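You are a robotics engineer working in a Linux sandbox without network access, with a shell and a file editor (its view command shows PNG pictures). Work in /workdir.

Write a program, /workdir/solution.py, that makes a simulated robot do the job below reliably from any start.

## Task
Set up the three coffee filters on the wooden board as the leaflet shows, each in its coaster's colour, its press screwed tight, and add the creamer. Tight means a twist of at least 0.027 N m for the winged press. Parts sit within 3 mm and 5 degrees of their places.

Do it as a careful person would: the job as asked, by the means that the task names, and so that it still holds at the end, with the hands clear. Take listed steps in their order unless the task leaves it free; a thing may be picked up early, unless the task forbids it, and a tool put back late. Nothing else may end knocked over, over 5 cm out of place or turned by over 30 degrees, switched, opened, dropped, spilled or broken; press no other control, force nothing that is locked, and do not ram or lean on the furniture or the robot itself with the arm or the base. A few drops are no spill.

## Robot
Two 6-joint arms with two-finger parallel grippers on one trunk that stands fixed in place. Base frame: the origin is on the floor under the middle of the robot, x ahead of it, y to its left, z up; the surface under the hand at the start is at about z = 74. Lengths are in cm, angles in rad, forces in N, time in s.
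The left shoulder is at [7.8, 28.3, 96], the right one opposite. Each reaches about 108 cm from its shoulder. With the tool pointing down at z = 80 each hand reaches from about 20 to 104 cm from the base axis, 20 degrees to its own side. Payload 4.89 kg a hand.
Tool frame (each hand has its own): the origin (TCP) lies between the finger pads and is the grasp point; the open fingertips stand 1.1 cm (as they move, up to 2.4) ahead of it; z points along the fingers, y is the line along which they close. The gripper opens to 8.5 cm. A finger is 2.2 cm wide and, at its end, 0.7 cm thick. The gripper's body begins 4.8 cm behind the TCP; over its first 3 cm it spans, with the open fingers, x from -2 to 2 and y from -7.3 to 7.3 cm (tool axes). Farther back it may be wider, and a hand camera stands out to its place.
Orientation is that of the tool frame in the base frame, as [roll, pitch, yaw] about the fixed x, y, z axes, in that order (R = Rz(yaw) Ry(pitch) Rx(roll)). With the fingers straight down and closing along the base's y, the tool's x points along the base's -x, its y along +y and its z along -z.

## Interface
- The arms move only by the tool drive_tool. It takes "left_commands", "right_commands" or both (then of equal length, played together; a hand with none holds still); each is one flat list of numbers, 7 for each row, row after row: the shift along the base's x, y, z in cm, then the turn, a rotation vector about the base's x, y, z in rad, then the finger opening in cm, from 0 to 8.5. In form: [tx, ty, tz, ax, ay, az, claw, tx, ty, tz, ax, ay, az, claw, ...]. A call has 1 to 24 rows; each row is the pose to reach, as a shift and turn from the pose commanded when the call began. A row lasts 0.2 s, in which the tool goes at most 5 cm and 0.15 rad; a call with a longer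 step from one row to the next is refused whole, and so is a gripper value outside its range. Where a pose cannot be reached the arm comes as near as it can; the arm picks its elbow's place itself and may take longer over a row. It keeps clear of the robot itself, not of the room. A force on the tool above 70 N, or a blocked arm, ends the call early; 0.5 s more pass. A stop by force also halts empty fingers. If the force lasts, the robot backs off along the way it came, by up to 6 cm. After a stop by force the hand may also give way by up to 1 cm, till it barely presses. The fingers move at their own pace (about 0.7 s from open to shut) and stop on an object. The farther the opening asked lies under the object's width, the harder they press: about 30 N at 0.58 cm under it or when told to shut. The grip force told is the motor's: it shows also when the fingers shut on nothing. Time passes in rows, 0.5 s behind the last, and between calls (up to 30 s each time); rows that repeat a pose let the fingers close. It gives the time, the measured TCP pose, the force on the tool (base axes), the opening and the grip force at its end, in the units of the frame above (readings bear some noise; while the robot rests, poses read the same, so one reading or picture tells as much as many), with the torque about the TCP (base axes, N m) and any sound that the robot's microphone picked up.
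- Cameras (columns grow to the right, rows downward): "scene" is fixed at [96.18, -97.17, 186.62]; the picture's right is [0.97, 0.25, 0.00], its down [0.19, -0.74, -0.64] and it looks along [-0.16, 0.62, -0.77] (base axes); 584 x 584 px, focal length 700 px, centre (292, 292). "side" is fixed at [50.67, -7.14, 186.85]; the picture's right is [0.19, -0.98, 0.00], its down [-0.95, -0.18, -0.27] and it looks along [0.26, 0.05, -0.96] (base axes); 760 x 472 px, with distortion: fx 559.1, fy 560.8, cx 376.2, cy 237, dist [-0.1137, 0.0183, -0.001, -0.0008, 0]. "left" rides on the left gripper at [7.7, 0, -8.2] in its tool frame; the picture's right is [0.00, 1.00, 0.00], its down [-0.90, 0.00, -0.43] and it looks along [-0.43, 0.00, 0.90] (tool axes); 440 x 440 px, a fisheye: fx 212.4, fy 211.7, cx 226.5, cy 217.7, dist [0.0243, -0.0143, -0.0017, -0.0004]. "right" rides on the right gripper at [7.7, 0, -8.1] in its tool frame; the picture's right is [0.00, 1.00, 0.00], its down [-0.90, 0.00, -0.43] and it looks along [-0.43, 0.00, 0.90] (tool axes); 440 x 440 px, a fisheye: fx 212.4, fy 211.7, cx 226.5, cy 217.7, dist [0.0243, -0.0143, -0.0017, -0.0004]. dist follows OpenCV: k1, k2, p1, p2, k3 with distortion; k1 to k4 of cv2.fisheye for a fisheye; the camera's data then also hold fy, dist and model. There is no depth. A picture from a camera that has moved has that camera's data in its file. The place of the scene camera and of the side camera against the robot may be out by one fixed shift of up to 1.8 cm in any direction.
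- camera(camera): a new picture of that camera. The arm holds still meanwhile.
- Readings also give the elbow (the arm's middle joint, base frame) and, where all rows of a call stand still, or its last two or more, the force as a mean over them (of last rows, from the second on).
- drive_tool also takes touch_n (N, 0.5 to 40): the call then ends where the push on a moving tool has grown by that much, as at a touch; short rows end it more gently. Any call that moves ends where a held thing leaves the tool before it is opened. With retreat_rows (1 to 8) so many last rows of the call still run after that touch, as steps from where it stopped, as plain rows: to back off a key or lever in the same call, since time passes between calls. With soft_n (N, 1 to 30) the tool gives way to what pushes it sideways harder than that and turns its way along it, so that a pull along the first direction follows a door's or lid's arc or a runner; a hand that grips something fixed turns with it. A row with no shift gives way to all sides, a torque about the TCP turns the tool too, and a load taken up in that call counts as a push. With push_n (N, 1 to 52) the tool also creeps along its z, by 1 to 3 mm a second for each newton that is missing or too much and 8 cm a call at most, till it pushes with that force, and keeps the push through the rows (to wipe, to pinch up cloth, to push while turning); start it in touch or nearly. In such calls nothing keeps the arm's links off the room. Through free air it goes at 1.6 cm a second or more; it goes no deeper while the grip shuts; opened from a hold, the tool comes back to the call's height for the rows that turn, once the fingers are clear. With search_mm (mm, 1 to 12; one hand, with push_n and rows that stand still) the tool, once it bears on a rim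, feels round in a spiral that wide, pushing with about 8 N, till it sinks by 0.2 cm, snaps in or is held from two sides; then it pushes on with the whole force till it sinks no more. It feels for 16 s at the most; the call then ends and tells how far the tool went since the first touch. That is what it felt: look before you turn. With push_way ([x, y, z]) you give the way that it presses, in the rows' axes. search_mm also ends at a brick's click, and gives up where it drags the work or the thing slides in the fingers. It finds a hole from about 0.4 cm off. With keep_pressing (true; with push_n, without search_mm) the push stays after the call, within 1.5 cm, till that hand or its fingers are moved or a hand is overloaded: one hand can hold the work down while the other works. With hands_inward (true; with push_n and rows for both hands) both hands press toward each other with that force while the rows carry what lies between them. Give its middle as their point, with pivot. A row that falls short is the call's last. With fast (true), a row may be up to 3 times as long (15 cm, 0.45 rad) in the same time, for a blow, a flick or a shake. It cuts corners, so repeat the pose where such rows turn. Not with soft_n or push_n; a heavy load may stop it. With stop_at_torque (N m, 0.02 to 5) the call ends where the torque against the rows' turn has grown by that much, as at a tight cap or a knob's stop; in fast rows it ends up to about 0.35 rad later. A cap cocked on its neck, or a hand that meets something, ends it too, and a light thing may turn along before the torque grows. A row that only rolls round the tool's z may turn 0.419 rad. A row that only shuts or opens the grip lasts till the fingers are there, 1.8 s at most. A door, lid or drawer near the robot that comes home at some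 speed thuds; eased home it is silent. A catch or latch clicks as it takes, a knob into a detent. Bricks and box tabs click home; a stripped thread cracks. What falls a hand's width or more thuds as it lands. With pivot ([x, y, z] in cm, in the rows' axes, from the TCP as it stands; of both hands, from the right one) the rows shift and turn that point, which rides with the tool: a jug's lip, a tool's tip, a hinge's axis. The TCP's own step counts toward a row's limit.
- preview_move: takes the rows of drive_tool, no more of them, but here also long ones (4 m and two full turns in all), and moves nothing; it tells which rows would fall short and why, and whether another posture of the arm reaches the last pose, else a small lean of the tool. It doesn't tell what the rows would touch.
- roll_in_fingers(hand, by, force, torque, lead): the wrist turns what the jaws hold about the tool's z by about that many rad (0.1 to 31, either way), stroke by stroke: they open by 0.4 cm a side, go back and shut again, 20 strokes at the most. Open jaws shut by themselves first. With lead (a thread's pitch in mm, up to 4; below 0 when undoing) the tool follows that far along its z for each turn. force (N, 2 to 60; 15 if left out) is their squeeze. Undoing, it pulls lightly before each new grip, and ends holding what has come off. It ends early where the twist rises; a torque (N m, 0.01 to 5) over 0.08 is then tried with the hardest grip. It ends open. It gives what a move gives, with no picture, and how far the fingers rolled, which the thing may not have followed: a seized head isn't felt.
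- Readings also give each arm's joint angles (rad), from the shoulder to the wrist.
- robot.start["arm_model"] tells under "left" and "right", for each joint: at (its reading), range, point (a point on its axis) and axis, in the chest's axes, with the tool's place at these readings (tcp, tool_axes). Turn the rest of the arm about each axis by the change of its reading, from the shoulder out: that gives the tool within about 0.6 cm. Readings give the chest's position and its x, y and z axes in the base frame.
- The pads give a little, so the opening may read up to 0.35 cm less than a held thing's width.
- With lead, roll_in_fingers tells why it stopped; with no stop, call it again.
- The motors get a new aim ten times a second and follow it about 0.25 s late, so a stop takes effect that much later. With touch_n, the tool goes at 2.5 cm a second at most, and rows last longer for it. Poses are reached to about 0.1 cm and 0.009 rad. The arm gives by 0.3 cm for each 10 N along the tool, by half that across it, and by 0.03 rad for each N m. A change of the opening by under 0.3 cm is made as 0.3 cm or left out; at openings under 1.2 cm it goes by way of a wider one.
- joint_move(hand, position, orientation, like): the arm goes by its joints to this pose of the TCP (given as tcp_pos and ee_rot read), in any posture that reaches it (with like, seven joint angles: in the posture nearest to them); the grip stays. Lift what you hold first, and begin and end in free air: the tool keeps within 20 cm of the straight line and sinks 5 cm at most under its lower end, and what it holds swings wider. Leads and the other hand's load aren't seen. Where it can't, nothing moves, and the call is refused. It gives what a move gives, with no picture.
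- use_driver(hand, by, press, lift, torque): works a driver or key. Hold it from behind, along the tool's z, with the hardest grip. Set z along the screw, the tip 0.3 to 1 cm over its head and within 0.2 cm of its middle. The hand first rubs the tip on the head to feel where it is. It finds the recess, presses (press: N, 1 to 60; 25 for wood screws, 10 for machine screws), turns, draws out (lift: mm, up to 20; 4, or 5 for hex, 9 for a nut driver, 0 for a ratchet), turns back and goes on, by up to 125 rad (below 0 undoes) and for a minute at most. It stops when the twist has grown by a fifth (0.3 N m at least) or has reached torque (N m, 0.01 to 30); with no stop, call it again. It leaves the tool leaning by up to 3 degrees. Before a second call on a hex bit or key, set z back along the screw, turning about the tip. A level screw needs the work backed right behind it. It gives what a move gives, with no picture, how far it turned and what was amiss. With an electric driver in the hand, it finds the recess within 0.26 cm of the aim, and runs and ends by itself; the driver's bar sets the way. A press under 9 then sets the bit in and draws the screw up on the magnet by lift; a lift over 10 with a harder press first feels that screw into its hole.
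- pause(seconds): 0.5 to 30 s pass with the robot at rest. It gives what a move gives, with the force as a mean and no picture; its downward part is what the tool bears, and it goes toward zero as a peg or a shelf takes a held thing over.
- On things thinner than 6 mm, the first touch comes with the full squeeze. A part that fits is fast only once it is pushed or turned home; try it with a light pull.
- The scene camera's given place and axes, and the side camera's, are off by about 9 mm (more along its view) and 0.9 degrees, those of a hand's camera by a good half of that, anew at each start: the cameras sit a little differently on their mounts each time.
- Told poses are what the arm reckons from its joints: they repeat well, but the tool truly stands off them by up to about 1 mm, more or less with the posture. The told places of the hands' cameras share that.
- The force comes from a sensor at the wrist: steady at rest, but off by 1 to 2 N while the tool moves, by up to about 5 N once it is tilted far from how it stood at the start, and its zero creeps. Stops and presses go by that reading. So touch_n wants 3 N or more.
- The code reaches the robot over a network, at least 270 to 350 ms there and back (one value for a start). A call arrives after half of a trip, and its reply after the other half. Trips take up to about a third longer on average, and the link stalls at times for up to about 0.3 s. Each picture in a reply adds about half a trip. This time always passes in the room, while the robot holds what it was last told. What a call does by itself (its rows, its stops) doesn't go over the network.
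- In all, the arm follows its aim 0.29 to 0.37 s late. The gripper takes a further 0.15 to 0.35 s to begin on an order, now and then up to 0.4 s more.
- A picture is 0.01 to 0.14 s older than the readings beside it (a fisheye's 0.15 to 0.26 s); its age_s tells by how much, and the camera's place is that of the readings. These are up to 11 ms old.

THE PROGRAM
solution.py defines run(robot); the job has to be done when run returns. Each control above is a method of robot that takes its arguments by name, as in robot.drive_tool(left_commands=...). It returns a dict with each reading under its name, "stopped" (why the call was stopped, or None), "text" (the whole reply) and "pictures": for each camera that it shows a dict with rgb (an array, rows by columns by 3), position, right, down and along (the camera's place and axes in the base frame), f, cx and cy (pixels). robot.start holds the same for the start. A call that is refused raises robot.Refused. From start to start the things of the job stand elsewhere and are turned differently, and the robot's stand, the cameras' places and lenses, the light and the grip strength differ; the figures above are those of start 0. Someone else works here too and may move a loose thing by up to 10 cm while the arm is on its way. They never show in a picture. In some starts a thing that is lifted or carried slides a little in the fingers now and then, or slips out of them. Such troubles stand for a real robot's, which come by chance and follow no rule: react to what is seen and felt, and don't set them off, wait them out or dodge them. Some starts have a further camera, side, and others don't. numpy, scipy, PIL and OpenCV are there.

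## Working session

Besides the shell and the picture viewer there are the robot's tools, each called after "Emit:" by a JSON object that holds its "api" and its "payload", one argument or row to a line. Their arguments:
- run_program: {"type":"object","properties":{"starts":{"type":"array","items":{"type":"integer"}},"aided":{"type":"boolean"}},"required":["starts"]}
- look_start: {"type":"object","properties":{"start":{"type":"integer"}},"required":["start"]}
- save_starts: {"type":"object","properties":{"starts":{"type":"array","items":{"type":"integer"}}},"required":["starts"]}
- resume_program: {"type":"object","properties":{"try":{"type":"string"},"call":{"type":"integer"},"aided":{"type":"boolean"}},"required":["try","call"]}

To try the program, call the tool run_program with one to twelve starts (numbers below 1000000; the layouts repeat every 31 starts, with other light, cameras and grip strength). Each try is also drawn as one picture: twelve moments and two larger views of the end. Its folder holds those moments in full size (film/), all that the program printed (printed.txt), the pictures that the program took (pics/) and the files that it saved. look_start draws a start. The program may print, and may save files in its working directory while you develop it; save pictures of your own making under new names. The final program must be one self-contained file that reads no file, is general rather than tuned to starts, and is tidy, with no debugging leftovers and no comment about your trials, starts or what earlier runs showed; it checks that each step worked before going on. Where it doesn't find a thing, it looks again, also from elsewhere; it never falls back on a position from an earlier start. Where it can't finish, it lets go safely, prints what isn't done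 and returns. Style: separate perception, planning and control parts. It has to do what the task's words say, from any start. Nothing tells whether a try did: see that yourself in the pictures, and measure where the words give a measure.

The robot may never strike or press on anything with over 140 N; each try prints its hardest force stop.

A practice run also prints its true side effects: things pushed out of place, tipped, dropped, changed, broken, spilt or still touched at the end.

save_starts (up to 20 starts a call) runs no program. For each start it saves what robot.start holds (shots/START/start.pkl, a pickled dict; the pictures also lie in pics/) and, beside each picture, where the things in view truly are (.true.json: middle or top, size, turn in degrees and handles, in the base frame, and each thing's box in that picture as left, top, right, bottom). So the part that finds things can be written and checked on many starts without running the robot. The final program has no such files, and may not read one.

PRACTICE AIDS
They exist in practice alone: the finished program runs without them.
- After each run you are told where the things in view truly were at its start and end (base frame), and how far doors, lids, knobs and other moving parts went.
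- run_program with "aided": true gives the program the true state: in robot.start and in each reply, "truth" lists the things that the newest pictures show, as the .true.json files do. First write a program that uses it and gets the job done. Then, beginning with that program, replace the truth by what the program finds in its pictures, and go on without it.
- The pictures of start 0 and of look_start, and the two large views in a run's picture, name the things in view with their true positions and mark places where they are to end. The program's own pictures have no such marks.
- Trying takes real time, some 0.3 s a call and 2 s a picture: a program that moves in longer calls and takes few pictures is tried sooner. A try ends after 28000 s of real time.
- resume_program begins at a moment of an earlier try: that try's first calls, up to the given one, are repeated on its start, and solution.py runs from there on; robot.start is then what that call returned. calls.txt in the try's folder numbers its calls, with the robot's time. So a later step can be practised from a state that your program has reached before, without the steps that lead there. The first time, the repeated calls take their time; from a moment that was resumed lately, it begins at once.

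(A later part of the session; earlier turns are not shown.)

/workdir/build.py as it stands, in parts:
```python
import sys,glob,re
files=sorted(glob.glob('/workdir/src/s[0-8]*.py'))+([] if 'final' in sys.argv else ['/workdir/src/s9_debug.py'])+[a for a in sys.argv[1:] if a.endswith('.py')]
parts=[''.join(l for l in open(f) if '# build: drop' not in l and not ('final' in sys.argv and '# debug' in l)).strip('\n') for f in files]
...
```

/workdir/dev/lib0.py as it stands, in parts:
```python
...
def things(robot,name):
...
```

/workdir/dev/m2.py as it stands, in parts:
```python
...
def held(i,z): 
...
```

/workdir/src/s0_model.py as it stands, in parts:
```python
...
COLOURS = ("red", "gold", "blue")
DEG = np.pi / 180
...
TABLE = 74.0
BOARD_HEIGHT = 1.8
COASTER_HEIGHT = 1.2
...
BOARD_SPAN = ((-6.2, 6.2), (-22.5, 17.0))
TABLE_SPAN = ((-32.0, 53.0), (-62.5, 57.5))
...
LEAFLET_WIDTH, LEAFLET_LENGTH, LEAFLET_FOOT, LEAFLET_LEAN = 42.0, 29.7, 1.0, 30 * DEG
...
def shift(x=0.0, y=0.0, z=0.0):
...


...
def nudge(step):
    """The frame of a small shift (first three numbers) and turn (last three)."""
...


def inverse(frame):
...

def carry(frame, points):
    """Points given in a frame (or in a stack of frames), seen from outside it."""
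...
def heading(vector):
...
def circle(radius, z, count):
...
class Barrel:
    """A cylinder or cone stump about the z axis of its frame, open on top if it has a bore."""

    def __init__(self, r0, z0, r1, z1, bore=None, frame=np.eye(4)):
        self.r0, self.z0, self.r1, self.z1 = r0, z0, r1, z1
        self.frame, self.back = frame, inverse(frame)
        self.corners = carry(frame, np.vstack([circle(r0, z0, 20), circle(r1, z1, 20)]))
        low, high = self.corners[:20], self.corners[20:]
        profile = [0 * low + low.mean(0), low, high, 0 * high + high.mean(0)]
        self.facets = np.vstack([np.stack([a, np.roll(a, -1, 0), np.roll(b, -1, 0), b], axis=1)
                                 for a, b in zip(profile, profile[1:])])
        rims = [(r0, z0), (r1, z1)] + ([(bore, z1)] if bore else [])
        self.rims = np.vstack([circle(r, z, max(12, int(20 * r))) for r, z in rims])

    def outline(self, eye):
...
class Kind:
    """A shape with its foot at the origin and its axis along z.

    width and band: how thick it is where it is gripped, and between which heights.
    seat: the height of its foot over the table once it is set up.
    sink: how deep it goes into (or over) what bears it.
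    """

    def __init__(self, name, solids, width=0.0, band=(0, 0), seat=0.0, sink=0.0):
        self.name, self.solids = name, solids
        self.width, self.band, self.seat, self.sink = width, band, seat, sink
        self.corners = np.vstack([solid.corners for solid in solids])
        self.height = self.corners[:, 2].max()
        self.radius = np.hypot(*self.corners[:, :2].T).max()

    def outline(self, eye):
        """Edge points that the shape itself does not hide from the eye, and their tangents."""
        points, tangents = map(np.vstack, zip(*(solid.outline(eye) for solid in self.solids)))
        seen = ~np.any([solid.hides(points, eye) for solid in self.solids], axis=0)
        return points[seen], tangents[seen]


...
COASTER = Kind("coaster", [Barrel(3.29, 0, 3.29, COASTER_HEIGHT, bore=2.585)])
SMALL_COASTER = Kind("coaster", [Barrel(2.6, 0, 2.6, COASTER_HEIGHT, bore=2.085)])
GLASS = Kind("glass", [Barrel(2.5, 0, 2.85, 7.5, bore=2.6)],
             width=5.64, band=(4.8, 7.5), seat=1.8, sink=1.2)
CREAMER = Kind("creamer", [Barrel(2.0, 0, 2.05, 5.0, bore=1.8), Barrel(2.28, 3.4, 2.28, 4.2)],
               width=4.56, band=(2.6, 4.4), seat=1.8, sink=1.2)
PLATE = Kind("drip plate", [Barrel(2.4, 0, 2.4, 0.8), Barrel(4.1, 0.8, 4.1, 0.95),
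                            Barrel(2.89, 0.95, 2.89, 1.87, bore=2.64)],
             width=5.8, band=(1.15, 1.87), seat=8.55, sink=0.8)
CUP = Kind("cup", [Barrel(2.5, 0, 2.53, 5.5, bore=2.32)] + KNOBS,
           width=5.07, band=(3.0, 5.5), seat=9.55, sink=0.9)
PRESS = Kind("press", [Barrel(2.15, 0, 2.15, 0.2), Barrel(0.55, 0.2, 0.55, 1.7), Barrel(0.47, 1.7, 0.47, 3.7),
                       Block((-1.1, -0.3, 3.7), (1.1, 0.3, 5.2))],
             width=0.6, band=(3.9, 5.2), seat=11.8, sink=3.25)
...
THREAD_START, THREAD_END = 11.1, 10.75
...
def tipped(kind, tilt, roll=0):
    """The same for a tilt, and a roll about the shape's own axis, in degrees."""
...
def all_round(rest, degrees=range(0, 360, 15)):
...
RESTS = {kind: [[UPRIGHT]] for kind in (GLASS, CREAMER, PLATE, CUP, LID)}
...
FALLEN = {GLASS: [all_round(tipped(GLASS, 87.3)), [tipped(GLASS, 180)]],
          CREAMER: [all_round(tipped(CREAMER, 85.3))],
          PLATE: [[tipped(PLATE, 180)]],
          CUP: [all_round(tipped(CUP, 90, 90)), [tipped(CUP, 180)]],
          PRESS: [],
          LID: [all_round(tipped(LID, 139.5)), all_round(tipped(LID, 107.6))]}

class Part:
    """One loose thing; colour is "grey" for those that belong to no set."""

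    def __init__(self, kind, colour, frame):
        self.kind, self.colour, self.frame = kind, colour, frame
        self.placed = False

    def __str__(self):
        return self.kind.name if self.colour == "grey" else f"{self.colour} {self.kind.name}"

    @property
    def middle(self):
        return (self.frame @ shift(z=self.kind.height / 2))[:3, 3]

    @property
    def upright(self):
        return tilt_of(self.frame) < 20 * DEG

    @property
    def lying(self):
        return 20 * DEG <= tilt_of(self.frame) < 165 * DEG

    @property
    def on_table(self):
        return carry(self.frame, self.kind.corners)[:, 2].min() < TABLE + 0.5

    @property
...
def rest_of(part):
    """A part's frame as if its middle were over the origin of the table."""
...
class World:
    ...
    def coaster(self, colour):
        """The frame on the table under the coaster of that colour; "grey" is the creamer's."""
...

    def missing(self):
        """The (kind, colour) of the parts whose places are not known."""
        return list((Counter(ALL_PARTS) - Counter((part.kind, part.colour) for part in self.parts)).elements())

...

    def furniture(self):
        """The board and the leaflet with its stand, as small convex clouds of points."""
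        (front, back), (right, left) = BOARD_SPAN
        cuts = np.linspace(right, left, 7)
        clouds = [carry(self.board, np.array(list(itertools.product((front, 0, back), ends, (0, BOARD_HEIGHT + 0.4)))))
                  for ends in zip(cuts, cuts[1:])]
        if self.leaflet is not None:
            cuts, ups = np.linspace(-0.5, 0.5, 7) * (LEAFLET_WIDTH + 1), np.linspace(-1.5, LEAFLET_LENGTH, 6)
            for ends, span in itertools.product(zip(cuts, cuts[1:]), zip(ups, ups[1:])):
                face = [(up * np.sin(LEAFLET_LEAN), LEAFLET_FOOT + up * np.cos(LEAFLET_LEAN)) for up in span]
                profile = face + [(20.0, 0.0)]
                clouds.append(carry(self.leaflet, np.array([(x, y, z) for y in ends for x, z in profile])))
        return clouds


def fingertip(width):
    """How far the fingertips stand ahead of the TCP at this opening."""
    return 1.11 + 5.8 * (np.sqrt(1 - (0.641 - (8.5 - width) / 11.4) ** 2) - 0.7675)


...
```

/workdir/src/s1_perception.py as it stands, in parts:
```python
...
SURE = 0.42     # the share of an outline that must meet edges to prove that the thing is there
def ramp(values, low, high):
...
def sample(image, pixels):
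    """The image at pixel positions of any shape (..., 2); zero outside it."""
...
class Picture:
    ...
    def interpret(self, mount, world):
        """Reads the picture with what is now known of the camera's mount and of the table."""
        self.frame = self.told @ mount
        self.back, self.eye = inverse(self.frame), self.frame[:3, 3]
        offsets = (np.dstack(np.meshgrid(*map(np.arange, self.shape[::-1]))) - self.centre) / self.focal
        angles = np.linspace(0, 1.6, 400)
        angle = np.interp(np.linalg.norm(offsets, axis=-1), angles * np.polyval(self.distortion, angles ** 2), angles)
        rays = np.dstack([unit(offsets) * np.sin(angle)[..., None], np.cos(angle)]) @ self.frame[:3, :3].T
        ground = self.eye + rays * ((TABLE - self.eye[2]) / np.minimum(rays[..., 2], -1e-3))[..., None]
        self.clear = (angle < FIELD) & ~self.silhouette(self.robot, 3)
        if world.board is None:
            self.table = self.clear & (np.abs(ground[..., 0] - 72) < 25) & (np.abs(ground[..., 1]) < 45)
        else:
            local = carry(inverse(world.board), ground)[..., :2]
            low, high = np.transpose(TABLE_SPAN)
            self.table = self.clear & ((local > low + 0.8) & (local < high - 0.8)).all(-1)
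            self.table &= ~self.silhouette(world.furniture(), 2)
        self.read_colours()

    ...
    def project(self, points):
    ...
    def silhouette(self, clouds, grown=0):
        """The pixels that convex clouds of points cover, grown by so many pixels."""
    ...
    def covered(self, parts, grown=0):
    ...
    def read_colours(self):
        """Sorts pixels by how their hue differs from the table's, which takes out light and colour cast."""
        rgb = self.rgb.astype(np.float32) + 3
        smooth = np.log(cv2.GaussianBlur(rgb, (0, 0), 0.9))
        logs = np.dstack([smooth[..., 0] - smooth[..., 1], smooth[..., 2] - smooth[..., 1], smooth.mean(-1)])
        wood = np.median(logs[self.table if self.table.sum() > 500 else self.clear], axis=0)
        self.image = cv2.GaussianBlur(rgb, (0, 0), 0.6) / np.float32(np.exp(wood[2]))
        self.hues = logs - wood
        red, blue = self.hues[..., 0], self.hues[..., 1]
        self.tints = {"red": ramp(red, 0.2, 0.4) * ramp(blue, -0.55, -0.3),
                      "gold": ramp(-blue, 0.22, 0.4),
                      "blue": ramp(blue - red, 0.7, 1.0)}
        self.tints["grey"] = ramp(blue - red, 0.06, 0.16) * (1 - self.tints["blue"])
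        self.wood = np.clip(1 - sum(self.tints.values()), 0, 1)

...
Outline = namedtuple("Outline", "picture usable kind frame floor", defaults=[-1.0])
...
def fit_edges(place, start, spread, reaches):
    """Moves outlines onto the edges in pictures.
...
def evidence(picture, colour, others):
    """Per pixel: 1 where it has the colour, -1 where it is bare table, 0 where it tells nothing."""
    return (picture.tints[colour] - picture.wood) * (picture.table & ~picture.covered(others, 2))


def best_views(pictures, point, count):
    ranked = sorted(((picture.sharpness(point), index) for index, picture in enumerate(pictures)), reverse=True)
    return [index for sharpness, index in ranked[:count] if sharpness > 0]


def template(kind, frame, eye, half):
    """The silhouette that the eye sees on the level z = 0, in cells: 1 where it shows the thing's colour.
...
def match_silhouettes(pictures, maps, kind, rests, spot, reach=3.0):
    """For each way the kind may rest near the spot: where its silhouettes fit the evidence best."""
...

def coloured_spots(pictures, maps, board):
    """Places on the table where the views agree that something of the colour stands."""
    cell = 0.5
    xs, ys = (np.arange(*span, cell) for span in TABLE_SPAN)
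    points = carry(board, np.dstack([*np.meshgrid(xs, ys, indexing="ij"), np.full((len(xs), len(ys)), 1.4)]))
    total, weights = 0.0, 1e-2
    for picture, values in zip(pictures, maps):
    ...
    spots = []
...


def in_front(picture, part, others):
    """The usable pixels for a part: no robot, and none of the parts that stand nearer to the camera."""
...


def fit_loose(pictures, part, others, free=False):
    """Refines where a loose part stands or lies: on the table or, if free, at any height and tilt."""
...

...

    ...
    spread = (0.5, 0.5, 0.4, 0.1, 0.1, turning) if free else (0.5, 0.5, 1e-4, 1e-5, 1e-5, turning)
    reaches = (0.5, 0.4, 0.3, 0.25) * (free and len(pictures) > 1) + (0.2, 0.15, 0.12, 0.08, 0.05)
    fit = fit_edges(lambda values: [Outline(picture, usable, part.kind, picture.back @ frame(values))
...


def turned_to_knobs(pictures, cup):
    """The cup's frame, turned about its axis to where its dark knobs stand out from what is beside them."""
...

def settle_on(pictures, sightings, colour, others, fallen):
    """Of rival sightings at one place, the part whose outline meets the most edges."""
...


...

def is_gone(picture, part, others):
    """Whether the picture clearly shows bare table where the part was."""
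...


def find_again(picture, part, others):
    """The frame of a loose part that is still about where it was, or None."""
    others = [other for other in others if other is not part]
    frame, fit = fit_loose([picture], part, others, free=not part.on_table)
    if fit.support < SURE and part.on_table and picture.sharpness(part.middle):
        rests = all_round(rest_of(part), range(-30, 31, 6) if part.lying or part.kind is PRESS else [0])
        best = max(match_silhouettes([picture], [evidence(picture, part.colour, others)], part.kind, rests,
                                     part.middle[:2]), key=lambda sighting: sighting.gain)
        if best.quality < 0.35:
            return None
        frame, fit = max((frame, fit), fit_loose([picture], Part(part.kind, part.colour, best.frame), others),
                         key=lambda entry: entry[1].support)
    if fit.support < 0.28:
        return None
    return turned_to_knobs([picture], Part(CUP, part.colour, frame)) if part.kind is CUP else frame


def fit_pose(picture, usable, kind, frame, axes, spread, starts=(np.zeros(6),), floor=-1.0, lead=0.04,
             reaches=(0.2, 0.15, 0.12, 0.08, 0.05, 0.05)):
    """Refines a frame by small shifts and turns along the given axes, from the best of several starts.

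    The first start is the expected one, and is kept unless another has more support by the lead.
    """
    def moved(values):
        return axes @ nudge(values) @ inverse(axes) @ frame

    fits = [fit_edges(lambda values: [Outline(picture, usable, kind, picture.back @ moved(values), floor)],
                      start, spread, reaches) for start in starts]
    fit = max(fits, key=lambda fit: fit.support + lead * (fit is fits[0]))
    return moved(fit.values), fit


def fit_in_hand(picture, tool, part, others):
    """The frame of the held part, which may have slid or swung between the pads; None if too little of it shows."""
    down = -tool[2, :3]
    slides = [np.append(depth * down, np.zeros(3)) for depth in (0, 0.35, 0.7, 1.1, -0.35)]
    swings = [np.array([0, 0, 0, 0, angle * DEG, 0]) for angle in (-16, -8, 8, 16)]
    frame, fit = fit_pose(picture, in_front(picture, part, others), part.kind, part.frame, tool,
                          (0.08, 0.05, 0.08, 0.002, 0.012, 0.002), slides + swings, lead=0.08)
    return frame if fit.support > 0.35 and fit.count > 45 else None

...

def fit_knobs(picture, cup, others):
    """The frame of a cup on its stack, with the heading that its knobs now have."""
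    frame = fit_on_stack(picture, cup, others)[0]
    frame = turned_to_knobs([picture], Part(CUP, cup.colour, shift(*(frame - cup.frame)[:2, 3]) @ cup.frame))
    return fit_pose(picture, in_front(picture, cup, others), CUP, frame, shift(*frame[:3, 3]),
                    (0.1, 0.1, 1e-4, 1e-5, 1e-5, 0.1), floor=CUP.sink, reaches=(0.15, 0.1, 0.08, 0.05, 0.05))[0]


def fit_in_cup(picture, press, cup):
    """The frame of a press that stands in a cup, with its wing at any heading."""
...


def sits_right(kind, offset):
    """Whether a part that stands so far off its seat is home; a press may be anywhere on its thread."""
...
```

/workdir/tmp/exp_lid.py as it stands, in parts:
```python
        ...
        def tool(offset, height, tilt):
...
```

```bash
cd /workdir && cp -r src tmp/src_020 && cat > tmp/edit.py <<'E'
def edit(path, *pairs):
    s = open(path).read()
    for old, new in pairs:
        assert s.count(old) == 1, (path, s.count(old), old[:80])
        s = s.replace(old, new)
    open(path, 'w').write(s)
def between(path, start, end, new):
    s = open(path).read()
    assert s.count(start) == 1, (path, s.count(start), start)
    i = s.index(start); j = s.index(end, i + 1) if end else len(s)
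    open(path, 'w').write(s[:i] + new + s[j:])
M, P, L, C, J, D = ('/workdir/src/' + n for n in ('s0_model.py', 's1_perception.py', 's2_planning.py', 's3_control.py', 's4_job.py', 's9_debug.py'))
E
cat > tmp/p1.py <<'E'
from edit import *
# ---------------- model
edit(M,
('''    """A cylinder or cone stump about the z axis of its frame, open on top if it has a bore."""

    def __init__(self, r0, z0, r1, z1, bore=None, frame=np.eye(4)):''',
'''    """A cylinder or cone stump about the z axis of its frame, open on top if it has a bore.

    smooth: the heights of those of its ends that show no edge.
    """

    def __init__(self, r0, z0, r1, z1, bore=None, frame=np.eye(4), smooth=()):'''),
("for r, z in rims])", "for r, z in rims if z not in smooth])"),
('''    sink: how deep it goes into (or over) what bears it.
''', '''    sink: how deep it goes into (or over) what bears it.
    sag: how far it can slide down between the pads and still be held.
'''),
('''        self.radius = np.hypot(*self.corners[:, :2].T).max()
''', '''        self.radius = np.hypot(*self.corners[:, :2].T).max()
        self.sag = self.height - band[0]
'''),
('''CREAMER = Kind("creamer", [Barrel(2.0, 0, 2.05, 5.0, bore=1.8), Barrel(2.28, 3.4, 2.28, 4.2)],
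''', '''CREAMER = Kind("creamer", [Barrel(1.8, 0, 2.2, 2.3, smooth=[2.3]), Barrel(2.2, 2.3, 2.25, 4.15, smooth=[2.3]),
                           Barrel(2.22, 4.38, 2.05, 5.05, bore=1.8)],
'''),
('''

class Part:''', '''

def odd_rests(kind, floor):
    """Groups of ways in which a part may lean on something, with its lowest point at that height."""
    rolls = (0, 90) if kind is PRESS else (90,)
    return [all_round(shift(z=floor) @ tipped(kind, tilt, roll), range(0, 360, 20) if tilt % 180 else [0])
            for tilt in range(0, 181, 15) for roll in rolls]


class Part:'''),
('''    @property
    def on_table(self):
        return carry(self.frame, self.kind.corners)[:, 2].min() < TABLE + 0.5
''', '''    @property
    def floor(self):
        """The height over the table of its lowest point."""
        return carry(self.frame, self.kind.corners)[:, 2].min() - TABLE

    @property
    def on_table(self):
        return self.floor < 0.5
'''),
('''    def missing(self):''', '''    def ring(self, colour):
        """The coaster of that colour itself."""
        return Part(SMALL_COASTER if colour == "grey" else COASTER, colour,
                    self.coaster(colour) @ shift(z=BOARD_HEIGHT))

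    def floors(self, spot):
        """The heights over the table at which a part near the spot may have come to rest."""
        local = carry(inverse(self.board), np.array([[*spot, TABLE]]))[0, :2]
        low, high = np.transpose(BOARD_SPAN)
        found = {0.0}
        if ((local > low - 3) & (local < high + 3)).all():
            found |= {BOARD_HEIGHT, BOARD_HEIGHT + COASTER_HEIGHT}
        tops = [part.floor + part.kind.height for part in self.parts if np.linalg.norm(part.middle[:2] - spot) < 6]
        if tops:
            found |= {max(0.0, max(tops) - depth) for depth in (0.0, 1.5, 3.0)}
        return found

    def missing(self):'''),
)
between(M, "    def furniture(self):", "def fingertip", '''    def board_clouds(self):
        """The board, as small convex clouds of points."""
        (front, back), (right, left) = BOARD_SPAN
        cuts = np.linspace(right, left, 7)
        return [carry(self.board, np.array(list(itertools.product((front, 0, back), ends, (0, BOARD_HEIGHT + 0.4)))))
                for ends in zip(cuts, cuts[1:])]

    def leaflet_clouds(self):
        """The same for the leaflet with its stand."""
        if self.leaflet is None:
            return []
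        cuts, ups = np.linspace(-0.5, 0.5, 7) * (LEAFLET_WIDTH + 1), np.linspace(-1.5, LEAFLET_LENGTH, 6)
        face = [(up * np.sin(LEAFLET_LEAN), LEAFLET_FOOT + up * np.cos(LEAFLET_LEAN)) for up in ups]
        return [carry(self.leaflet, np.array([(x, y, z) for y in ends for x, z in (*strip, (20.0, 0.0))]))
                for ends in zip(cuts, cuts[1:]) for strip in zip(face, face[1:])]


''')

# ---------------- perception
edit(P,
('''            self.table = self.clear & (np.abs(ground[..., 0] - 72) < 25) & (np.abs(ground[..., 1]) < 45)
''', '''            self.board = np.zeros(self.shape, bool)
            self.table = self.clear & (np.abs(ground[..., 0] - 72) < 25) & (np.abs(ground[..., 1]) < 45)
'''),
('''            self.table &= ~self.silhouette(world.furniture(), 2)
''', '''            self.board = self.clear & self.silhouette(world.board_clouds(), 2)
            self.table &= ~self.board & ~self.silhouette(world.leaflet_clouds(), 2)
'''),
('''        self.wood = np.clip(''', '''        self.tints["grey"] *= np.where(self.board, ramp(self.hues[..., 2], -0.4, -0.15), 1)
        self.wood = np.clip('''),
('''    return (picture.tints[colour] - picture.wood) * (picture.table & ~picture.covered(others, 2))
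''', '''    return (picture.tints[colour] - picture.wood) * (picture.table & ~picture.covered(others, 2))


def evidence_anywhere(picture, colour, others):
    """The same, also on the board and in front of things of another colour."""
    alike = [other for other in others if other.colour == colour or (colour == "grey" and other.kind in RESTS)]
    values = picture.tints[colour] - picture.wood * ~picture.covered(others, 2)
    return values * ((picture.table | picture.board) & ~picture.covered(alike, 2))
'''),
)
between(P, "def coloured_spots", "def in_front", '''def coloured_spots(pictures, maps, board, levels):
    """Places on the table over which, at one of the levels, the views agree that there is something of the colour."""
    cell, share = 0.5, 0.0
    xs, ys = np.meshgrid(*(np.arange(*span, cell) for span in TABLE_SPAN), indexing="ij")
    for level in levels:
        points = carry(board, np.dstack([xs, ys, np.full(xs.shape, level)]))
        total, weights = 0.0, 2.0
        for picture, values in zip(pictures, maps):
            way = picture.eye - points
            sharpness = picture.focal.prod() * np.maximum(way[..., 2], 0) / np.linalg.norm(way, axis=-1) ** 3
            values = sample(values, picture.project(points)) * sharpness
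            total, weights = total + np.maximum(values, 0), weights + np.abs(values)
        possible = (level < 5) | (np.abs(xs) < BOARD_SPAN[0][1])
        share = np.maximum(share, cv2.GaussianBlur(ramp(total / weights, 0.3, 0.7) * possible, (0, 0), 1.2 / cell))
    peaks = np.argwhere((share >= cv2.dilate(share, np.ones((9, 9)))) & (share > 0.05))
    spots = []
    for peak in sorted(map(tuple, peaks), key=lambda peak: -share[peak]):
        if all(np.linalg.norm(points[peak][:2] - spot) > 2.5 for spot in spots):
            spots.append(points[peak][:2])
    return spots[:8]


''')
edit(P,
('''    reaches = (0.5, 0.4, 0.3, 0.25) * (free and len(pictures) > 1) + (0.2,''', '''    reaches = (0.5, 0.4, 0.3, 0.25) * free + (0.2,'''))
between(P, "def settle_on", "def is_gone", '''def settle_on(pictures, sightings, colour, others, free=False):
    """Of rival sightings at one place, the part whose outline meets the most edges, and the share that does."""
    rivals = []
    for sighting in sorted(sightings, key=lambda sighting: -sighting.gain):
        alike = any(rival.kind is sighting.kind and rival.frame[:3, 2] @ sighting.frame[:3, 2] > 0.9
                    and abs(rival.frame[:3, 0] @ sighting.frame[:3, 0]) > 0.8
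                    and abs(rival.frame[2, 3] - sighting.frame[2, 3]) < 1.0 for rival in rivals)
        if not rivals or (not alike and sighting.gain > 0.55 * rivals[0].gain and len(rivals) < (14 if free else 8)):
            rivals.append(sighting)
    best, best_support, best_score = None, 0.0, -np.inf
    for rival in rivals:
        part = Part(rival.kind, colour, rival.frame)
        views = [pictures[index] for index in best_views(pictures, part.middle, 3)]
        if len(views) < 1 + free:
            continue
        if part.kind is CUP:
            part.frame = turned_to_knobs(views, part)
        part.frame, fit = fit_loose(views, part, others, free)
        score = fit.support + 0.3 * rival.gain / rivals[0].gain
        if fit.support > 0.25 and score > best_score:
            best, best_support, best_score = part, fit.support, score
            best.note = (round(rival.gain), round(rival.quality, 2), round(fit.support, 2), free)  # build: drop
    return best, best_support


def find_parts(pictures, world, wanted, fallen=False):
    """Those of the wanted (kind, colour) that the pictures show, beside the parts already known.

    fallen: whether they may lie anyhow, also on the board and on other things.
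    The presses come last: they are faint, and would be seen in any other grey thing.
    """
    found, wanted = [], list(wanted)
    for colour, presses in [(colour, False) for colour in (*COLOURS, "grey")] + [("grey", True)]:
        while kinds := [kind for kind in RESTS if (kind, colour) in wanted and (kind is PRESS) == presses]:
            part = find_one(pictures, world, world.parts + found, kinds, colour, fallen)
            if part is None:
                break
            found.append(part)
            wanted.remove((part.kind, colour))
    return found


def find_one(pictures, world, known, kinds, colour, fallen):
    """The clearest part of that colour, and of one of the kinds, that is not yet known; or None."""
    rings = [world.ring(tint) for tint in (*COLOURS, "grey")]
    maps = [evidence_anywhere(picture, colour, known + rings) if fallen else evidence(picture, colour, known)
            for picture in pictures]

    def sightings_at(spot, groups):
        seen = [sighting for kind in kinds for rests in groups(kind)
                for sighting in match_silhouettes(pictures, maps, kind, rests, spot)]
        least = max(25, 0.5 * max(sighting.gain for sighting in seen))
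        return [sighting for sighting in seen if sighting.quality > (0.35 if sighting.kind is PRESS else 0.45)
                and sighting.gain > least and not any(overlap(sighting, part) for part in known)]

    spots = coloured_spots(pictures, maps, world.board, (1.4, 4, 7, 10, 13, 16) if fallen else (1.4,))
    places = [(spot, sightings_at(spot, lambda kind: RESTS[kind] + FALLEN[kind] * fallen)) for spot in spots]
    places.sort(key=lambda place: -max((sighting.gain for sighting in place[1]), default=0))
    best, best_support = None, 0.0
    for spot, sightings in places:
        part, support = settle_on(pictures, sightings, colour, known)
        if support > best_support:
            best, best_support = part, support
        if best_support > (0.55 if fallen else 0):
            return best
    for spot in spots[:3] if fallen else ():
        sightings = sightings_at(spot, lambda kind: [rests for floor in world.floors(spot)
                                                     for rests in odd_rests(kind, floor)])
        part, support = settle_on(pictures, sightings, colour, known, free=True)
        if support - 0.1 > max(best_support, 0.25):
            best, best_support = part, support - 0.1
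    return best


def overlap(sighting, part):
    gap = (sighting.frame @ shift(z=sighting.kind.height / 2))[:3, 3] - part.middle
    return (np.linalg.norm(gap[:2]) < 0.75 * (sighting.kind.radius + part.kind.radius)
            and abs(gap[2]) < (sighting.kind.height + part.kind.height) / 2 - 1.0)


''')
between(P, "def find_again", "def fit_knobs", '''def find_again(picture, part, others):
    """The frame of a loose part that is still about where it was, or None."""
    others = [other for other in others if other is not part]
    frame, fit = fit_loose([picture], part, others)
    if fit.support < SURE and part.on_table and picture.sharpness(part.middle):
        rests = all_round(rest_of(part), range(-30, 31, 6) if part.lying or part.kind is PRESS else [0])
        best = max(match_silhouettes([picture], [evidence(picture, part.colour, others)], part.kind, rests,
                                     part.middle[:2]), key=lambda sighting: sighting.gain)
        if best.quality < 0.35:
            return None
        frame, fit = max((frame, fit), fit_loose([picture], Part(part.kind, part.colour, best.frame), others),
                         key=lambda entry: entry[1].support)
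    return frame if fit.support > 0.28 else None


def fit_pose(views, kind, frame, axes, spread, starts=(np.zeros(6),), floor=-1.0, lead=0.04,
             reaches=(0.2, 0.15, 0.12, 0.08, 0.05, 0.05)):
    """Refines a frame by small shifts and turns along the given axes, from the best of several starts.

    views: pictures with their usable pixels. The first start is the expected one, and is kept unless
    another has more support by the lead.
    """
    def moved(values):
        return axes @ nudge(values) @ inverse(axes) @ frame

    def place(values):
        return [Outline(picture, usable, kind, picture.back @ moved(values), floor) for picture, usable in views]

    fits = [fit_edges(place, start, spread, reaches) for start in starts]
    fit = max(fits, key=lambda fit: fit.support + lead * (fit is fits[0]))
    return moved(fit.values), fit


def fit_in_hand(picture, tool, part, others):
    """The frame of the held part, which may have slid or swung between the pads; None if too little of it shows."""
    depths = np.append(np.arange(0, part.kind.sag, 0.35), -0.35)
    slides = [np.append(-depth * tool[2, :3], np.zeros(3)) for depth in depths]
    swings = [np.array([0, 0, 0, 0, angle * DEG, 0]) for angle in (-16, -8, 8, 16)]
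    frame, fit = fit_pose([(picture, in_front(picture, part, others))], part.kind, part.frame, tool,
                          (0.08, 0.05, 0.08, 0.002, 0.012, 0.002), slides + swings, lead=0.08)
    return frame if fit.support > 0.35 and fit.count > 45 else None


def fit_on_stack(pictures, part, others, loose=False):
    """The frame of a part on its coaster or stack; if loose, it may also sit high or askew."""
    spread = (0.3, 0.3, 0.25, 0.04, 0.04, 1e-4) if loose else (0.3, 0.3, 0.05, 1e-4, 1e-4, 1e-4)
    starts = [np.zeros(6)] + [np.append(step, np.zeros(3)) for step in circle(0.3, 0, 4)]
    if loose:
        starts += [np.array([0, 0, 0.4, *(0.14 * way[:2]), 0]) for way in circle(1, 0, 4)] + [0.9 * np.eye(6)[2]]
    floor = part.kind.sink - 0.05 if part.kind in (GLASS, CREAMER, PLATE, CUP) else -1.0
    return fit_pose([(picture, in_front(picture, part, others)) for picture in pictures], part.kind, part.frame,
                    shift(*part.frame[:3, 3]), spread, starts, floor)


def shows_colour(pictures, part, others):
    """Whether the part's silhouette is filled with its colour."""
    if part.colour == "grey":
        return True
    tints = [picture.tints[part.colour][picture.covered([part]) & in_front(picture, part, others)]
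             for picture in pictures]
    return np.concatenate(tints + [[0.0]]).mean() > 0.7


''')
edit(P,
("fit_on_stack(picture, cup, others)[0]", "fit_on_stack([picture], cup, others)[0]"),
("fit_pose(picture, in_front(picture, cup, others), CUP,", "fit_pose([(picture, in_front(picture, cup, others))], CUP,"),
)
between(P, "def fit_in_cup", "def sits_right", '''def fit_in_cup(pictures, press, cup):
    """The frame of a press that stands in a cup, with its wing at any heading."""
    opening = carry(cup.frame, circle(2.2, CUP.height, 20))
    above = carry(press.frame, np.vstack([circle(1.3, z, 12) for z in (3.6, 5.6)]))
    views = [(picture, picture.clear & picture.silhouette([opening, above])) for picture in pictures]
    starts = [np.array([0, 0, TABLE + level - press.frame[2, 3], 0, 0, angle * DEG])
              for level in (THREAD_START, THREAD_END, PRESS.seat) for angle in range(0, 180, 15)]
    return fit_pose(views, PRESS, press.frame, shift(*press.frame[:3, 3]), (0.1, 0.1, 0.2, 0.02, 0.02, 0.2), starts,
                    reaches=(0.15, 0.1, 0.08, 0.05))


''')
E
cd tmp && python3 p1.py && cd ../src && python3 -c "import s1_perception"
```

```text
(no output)
```

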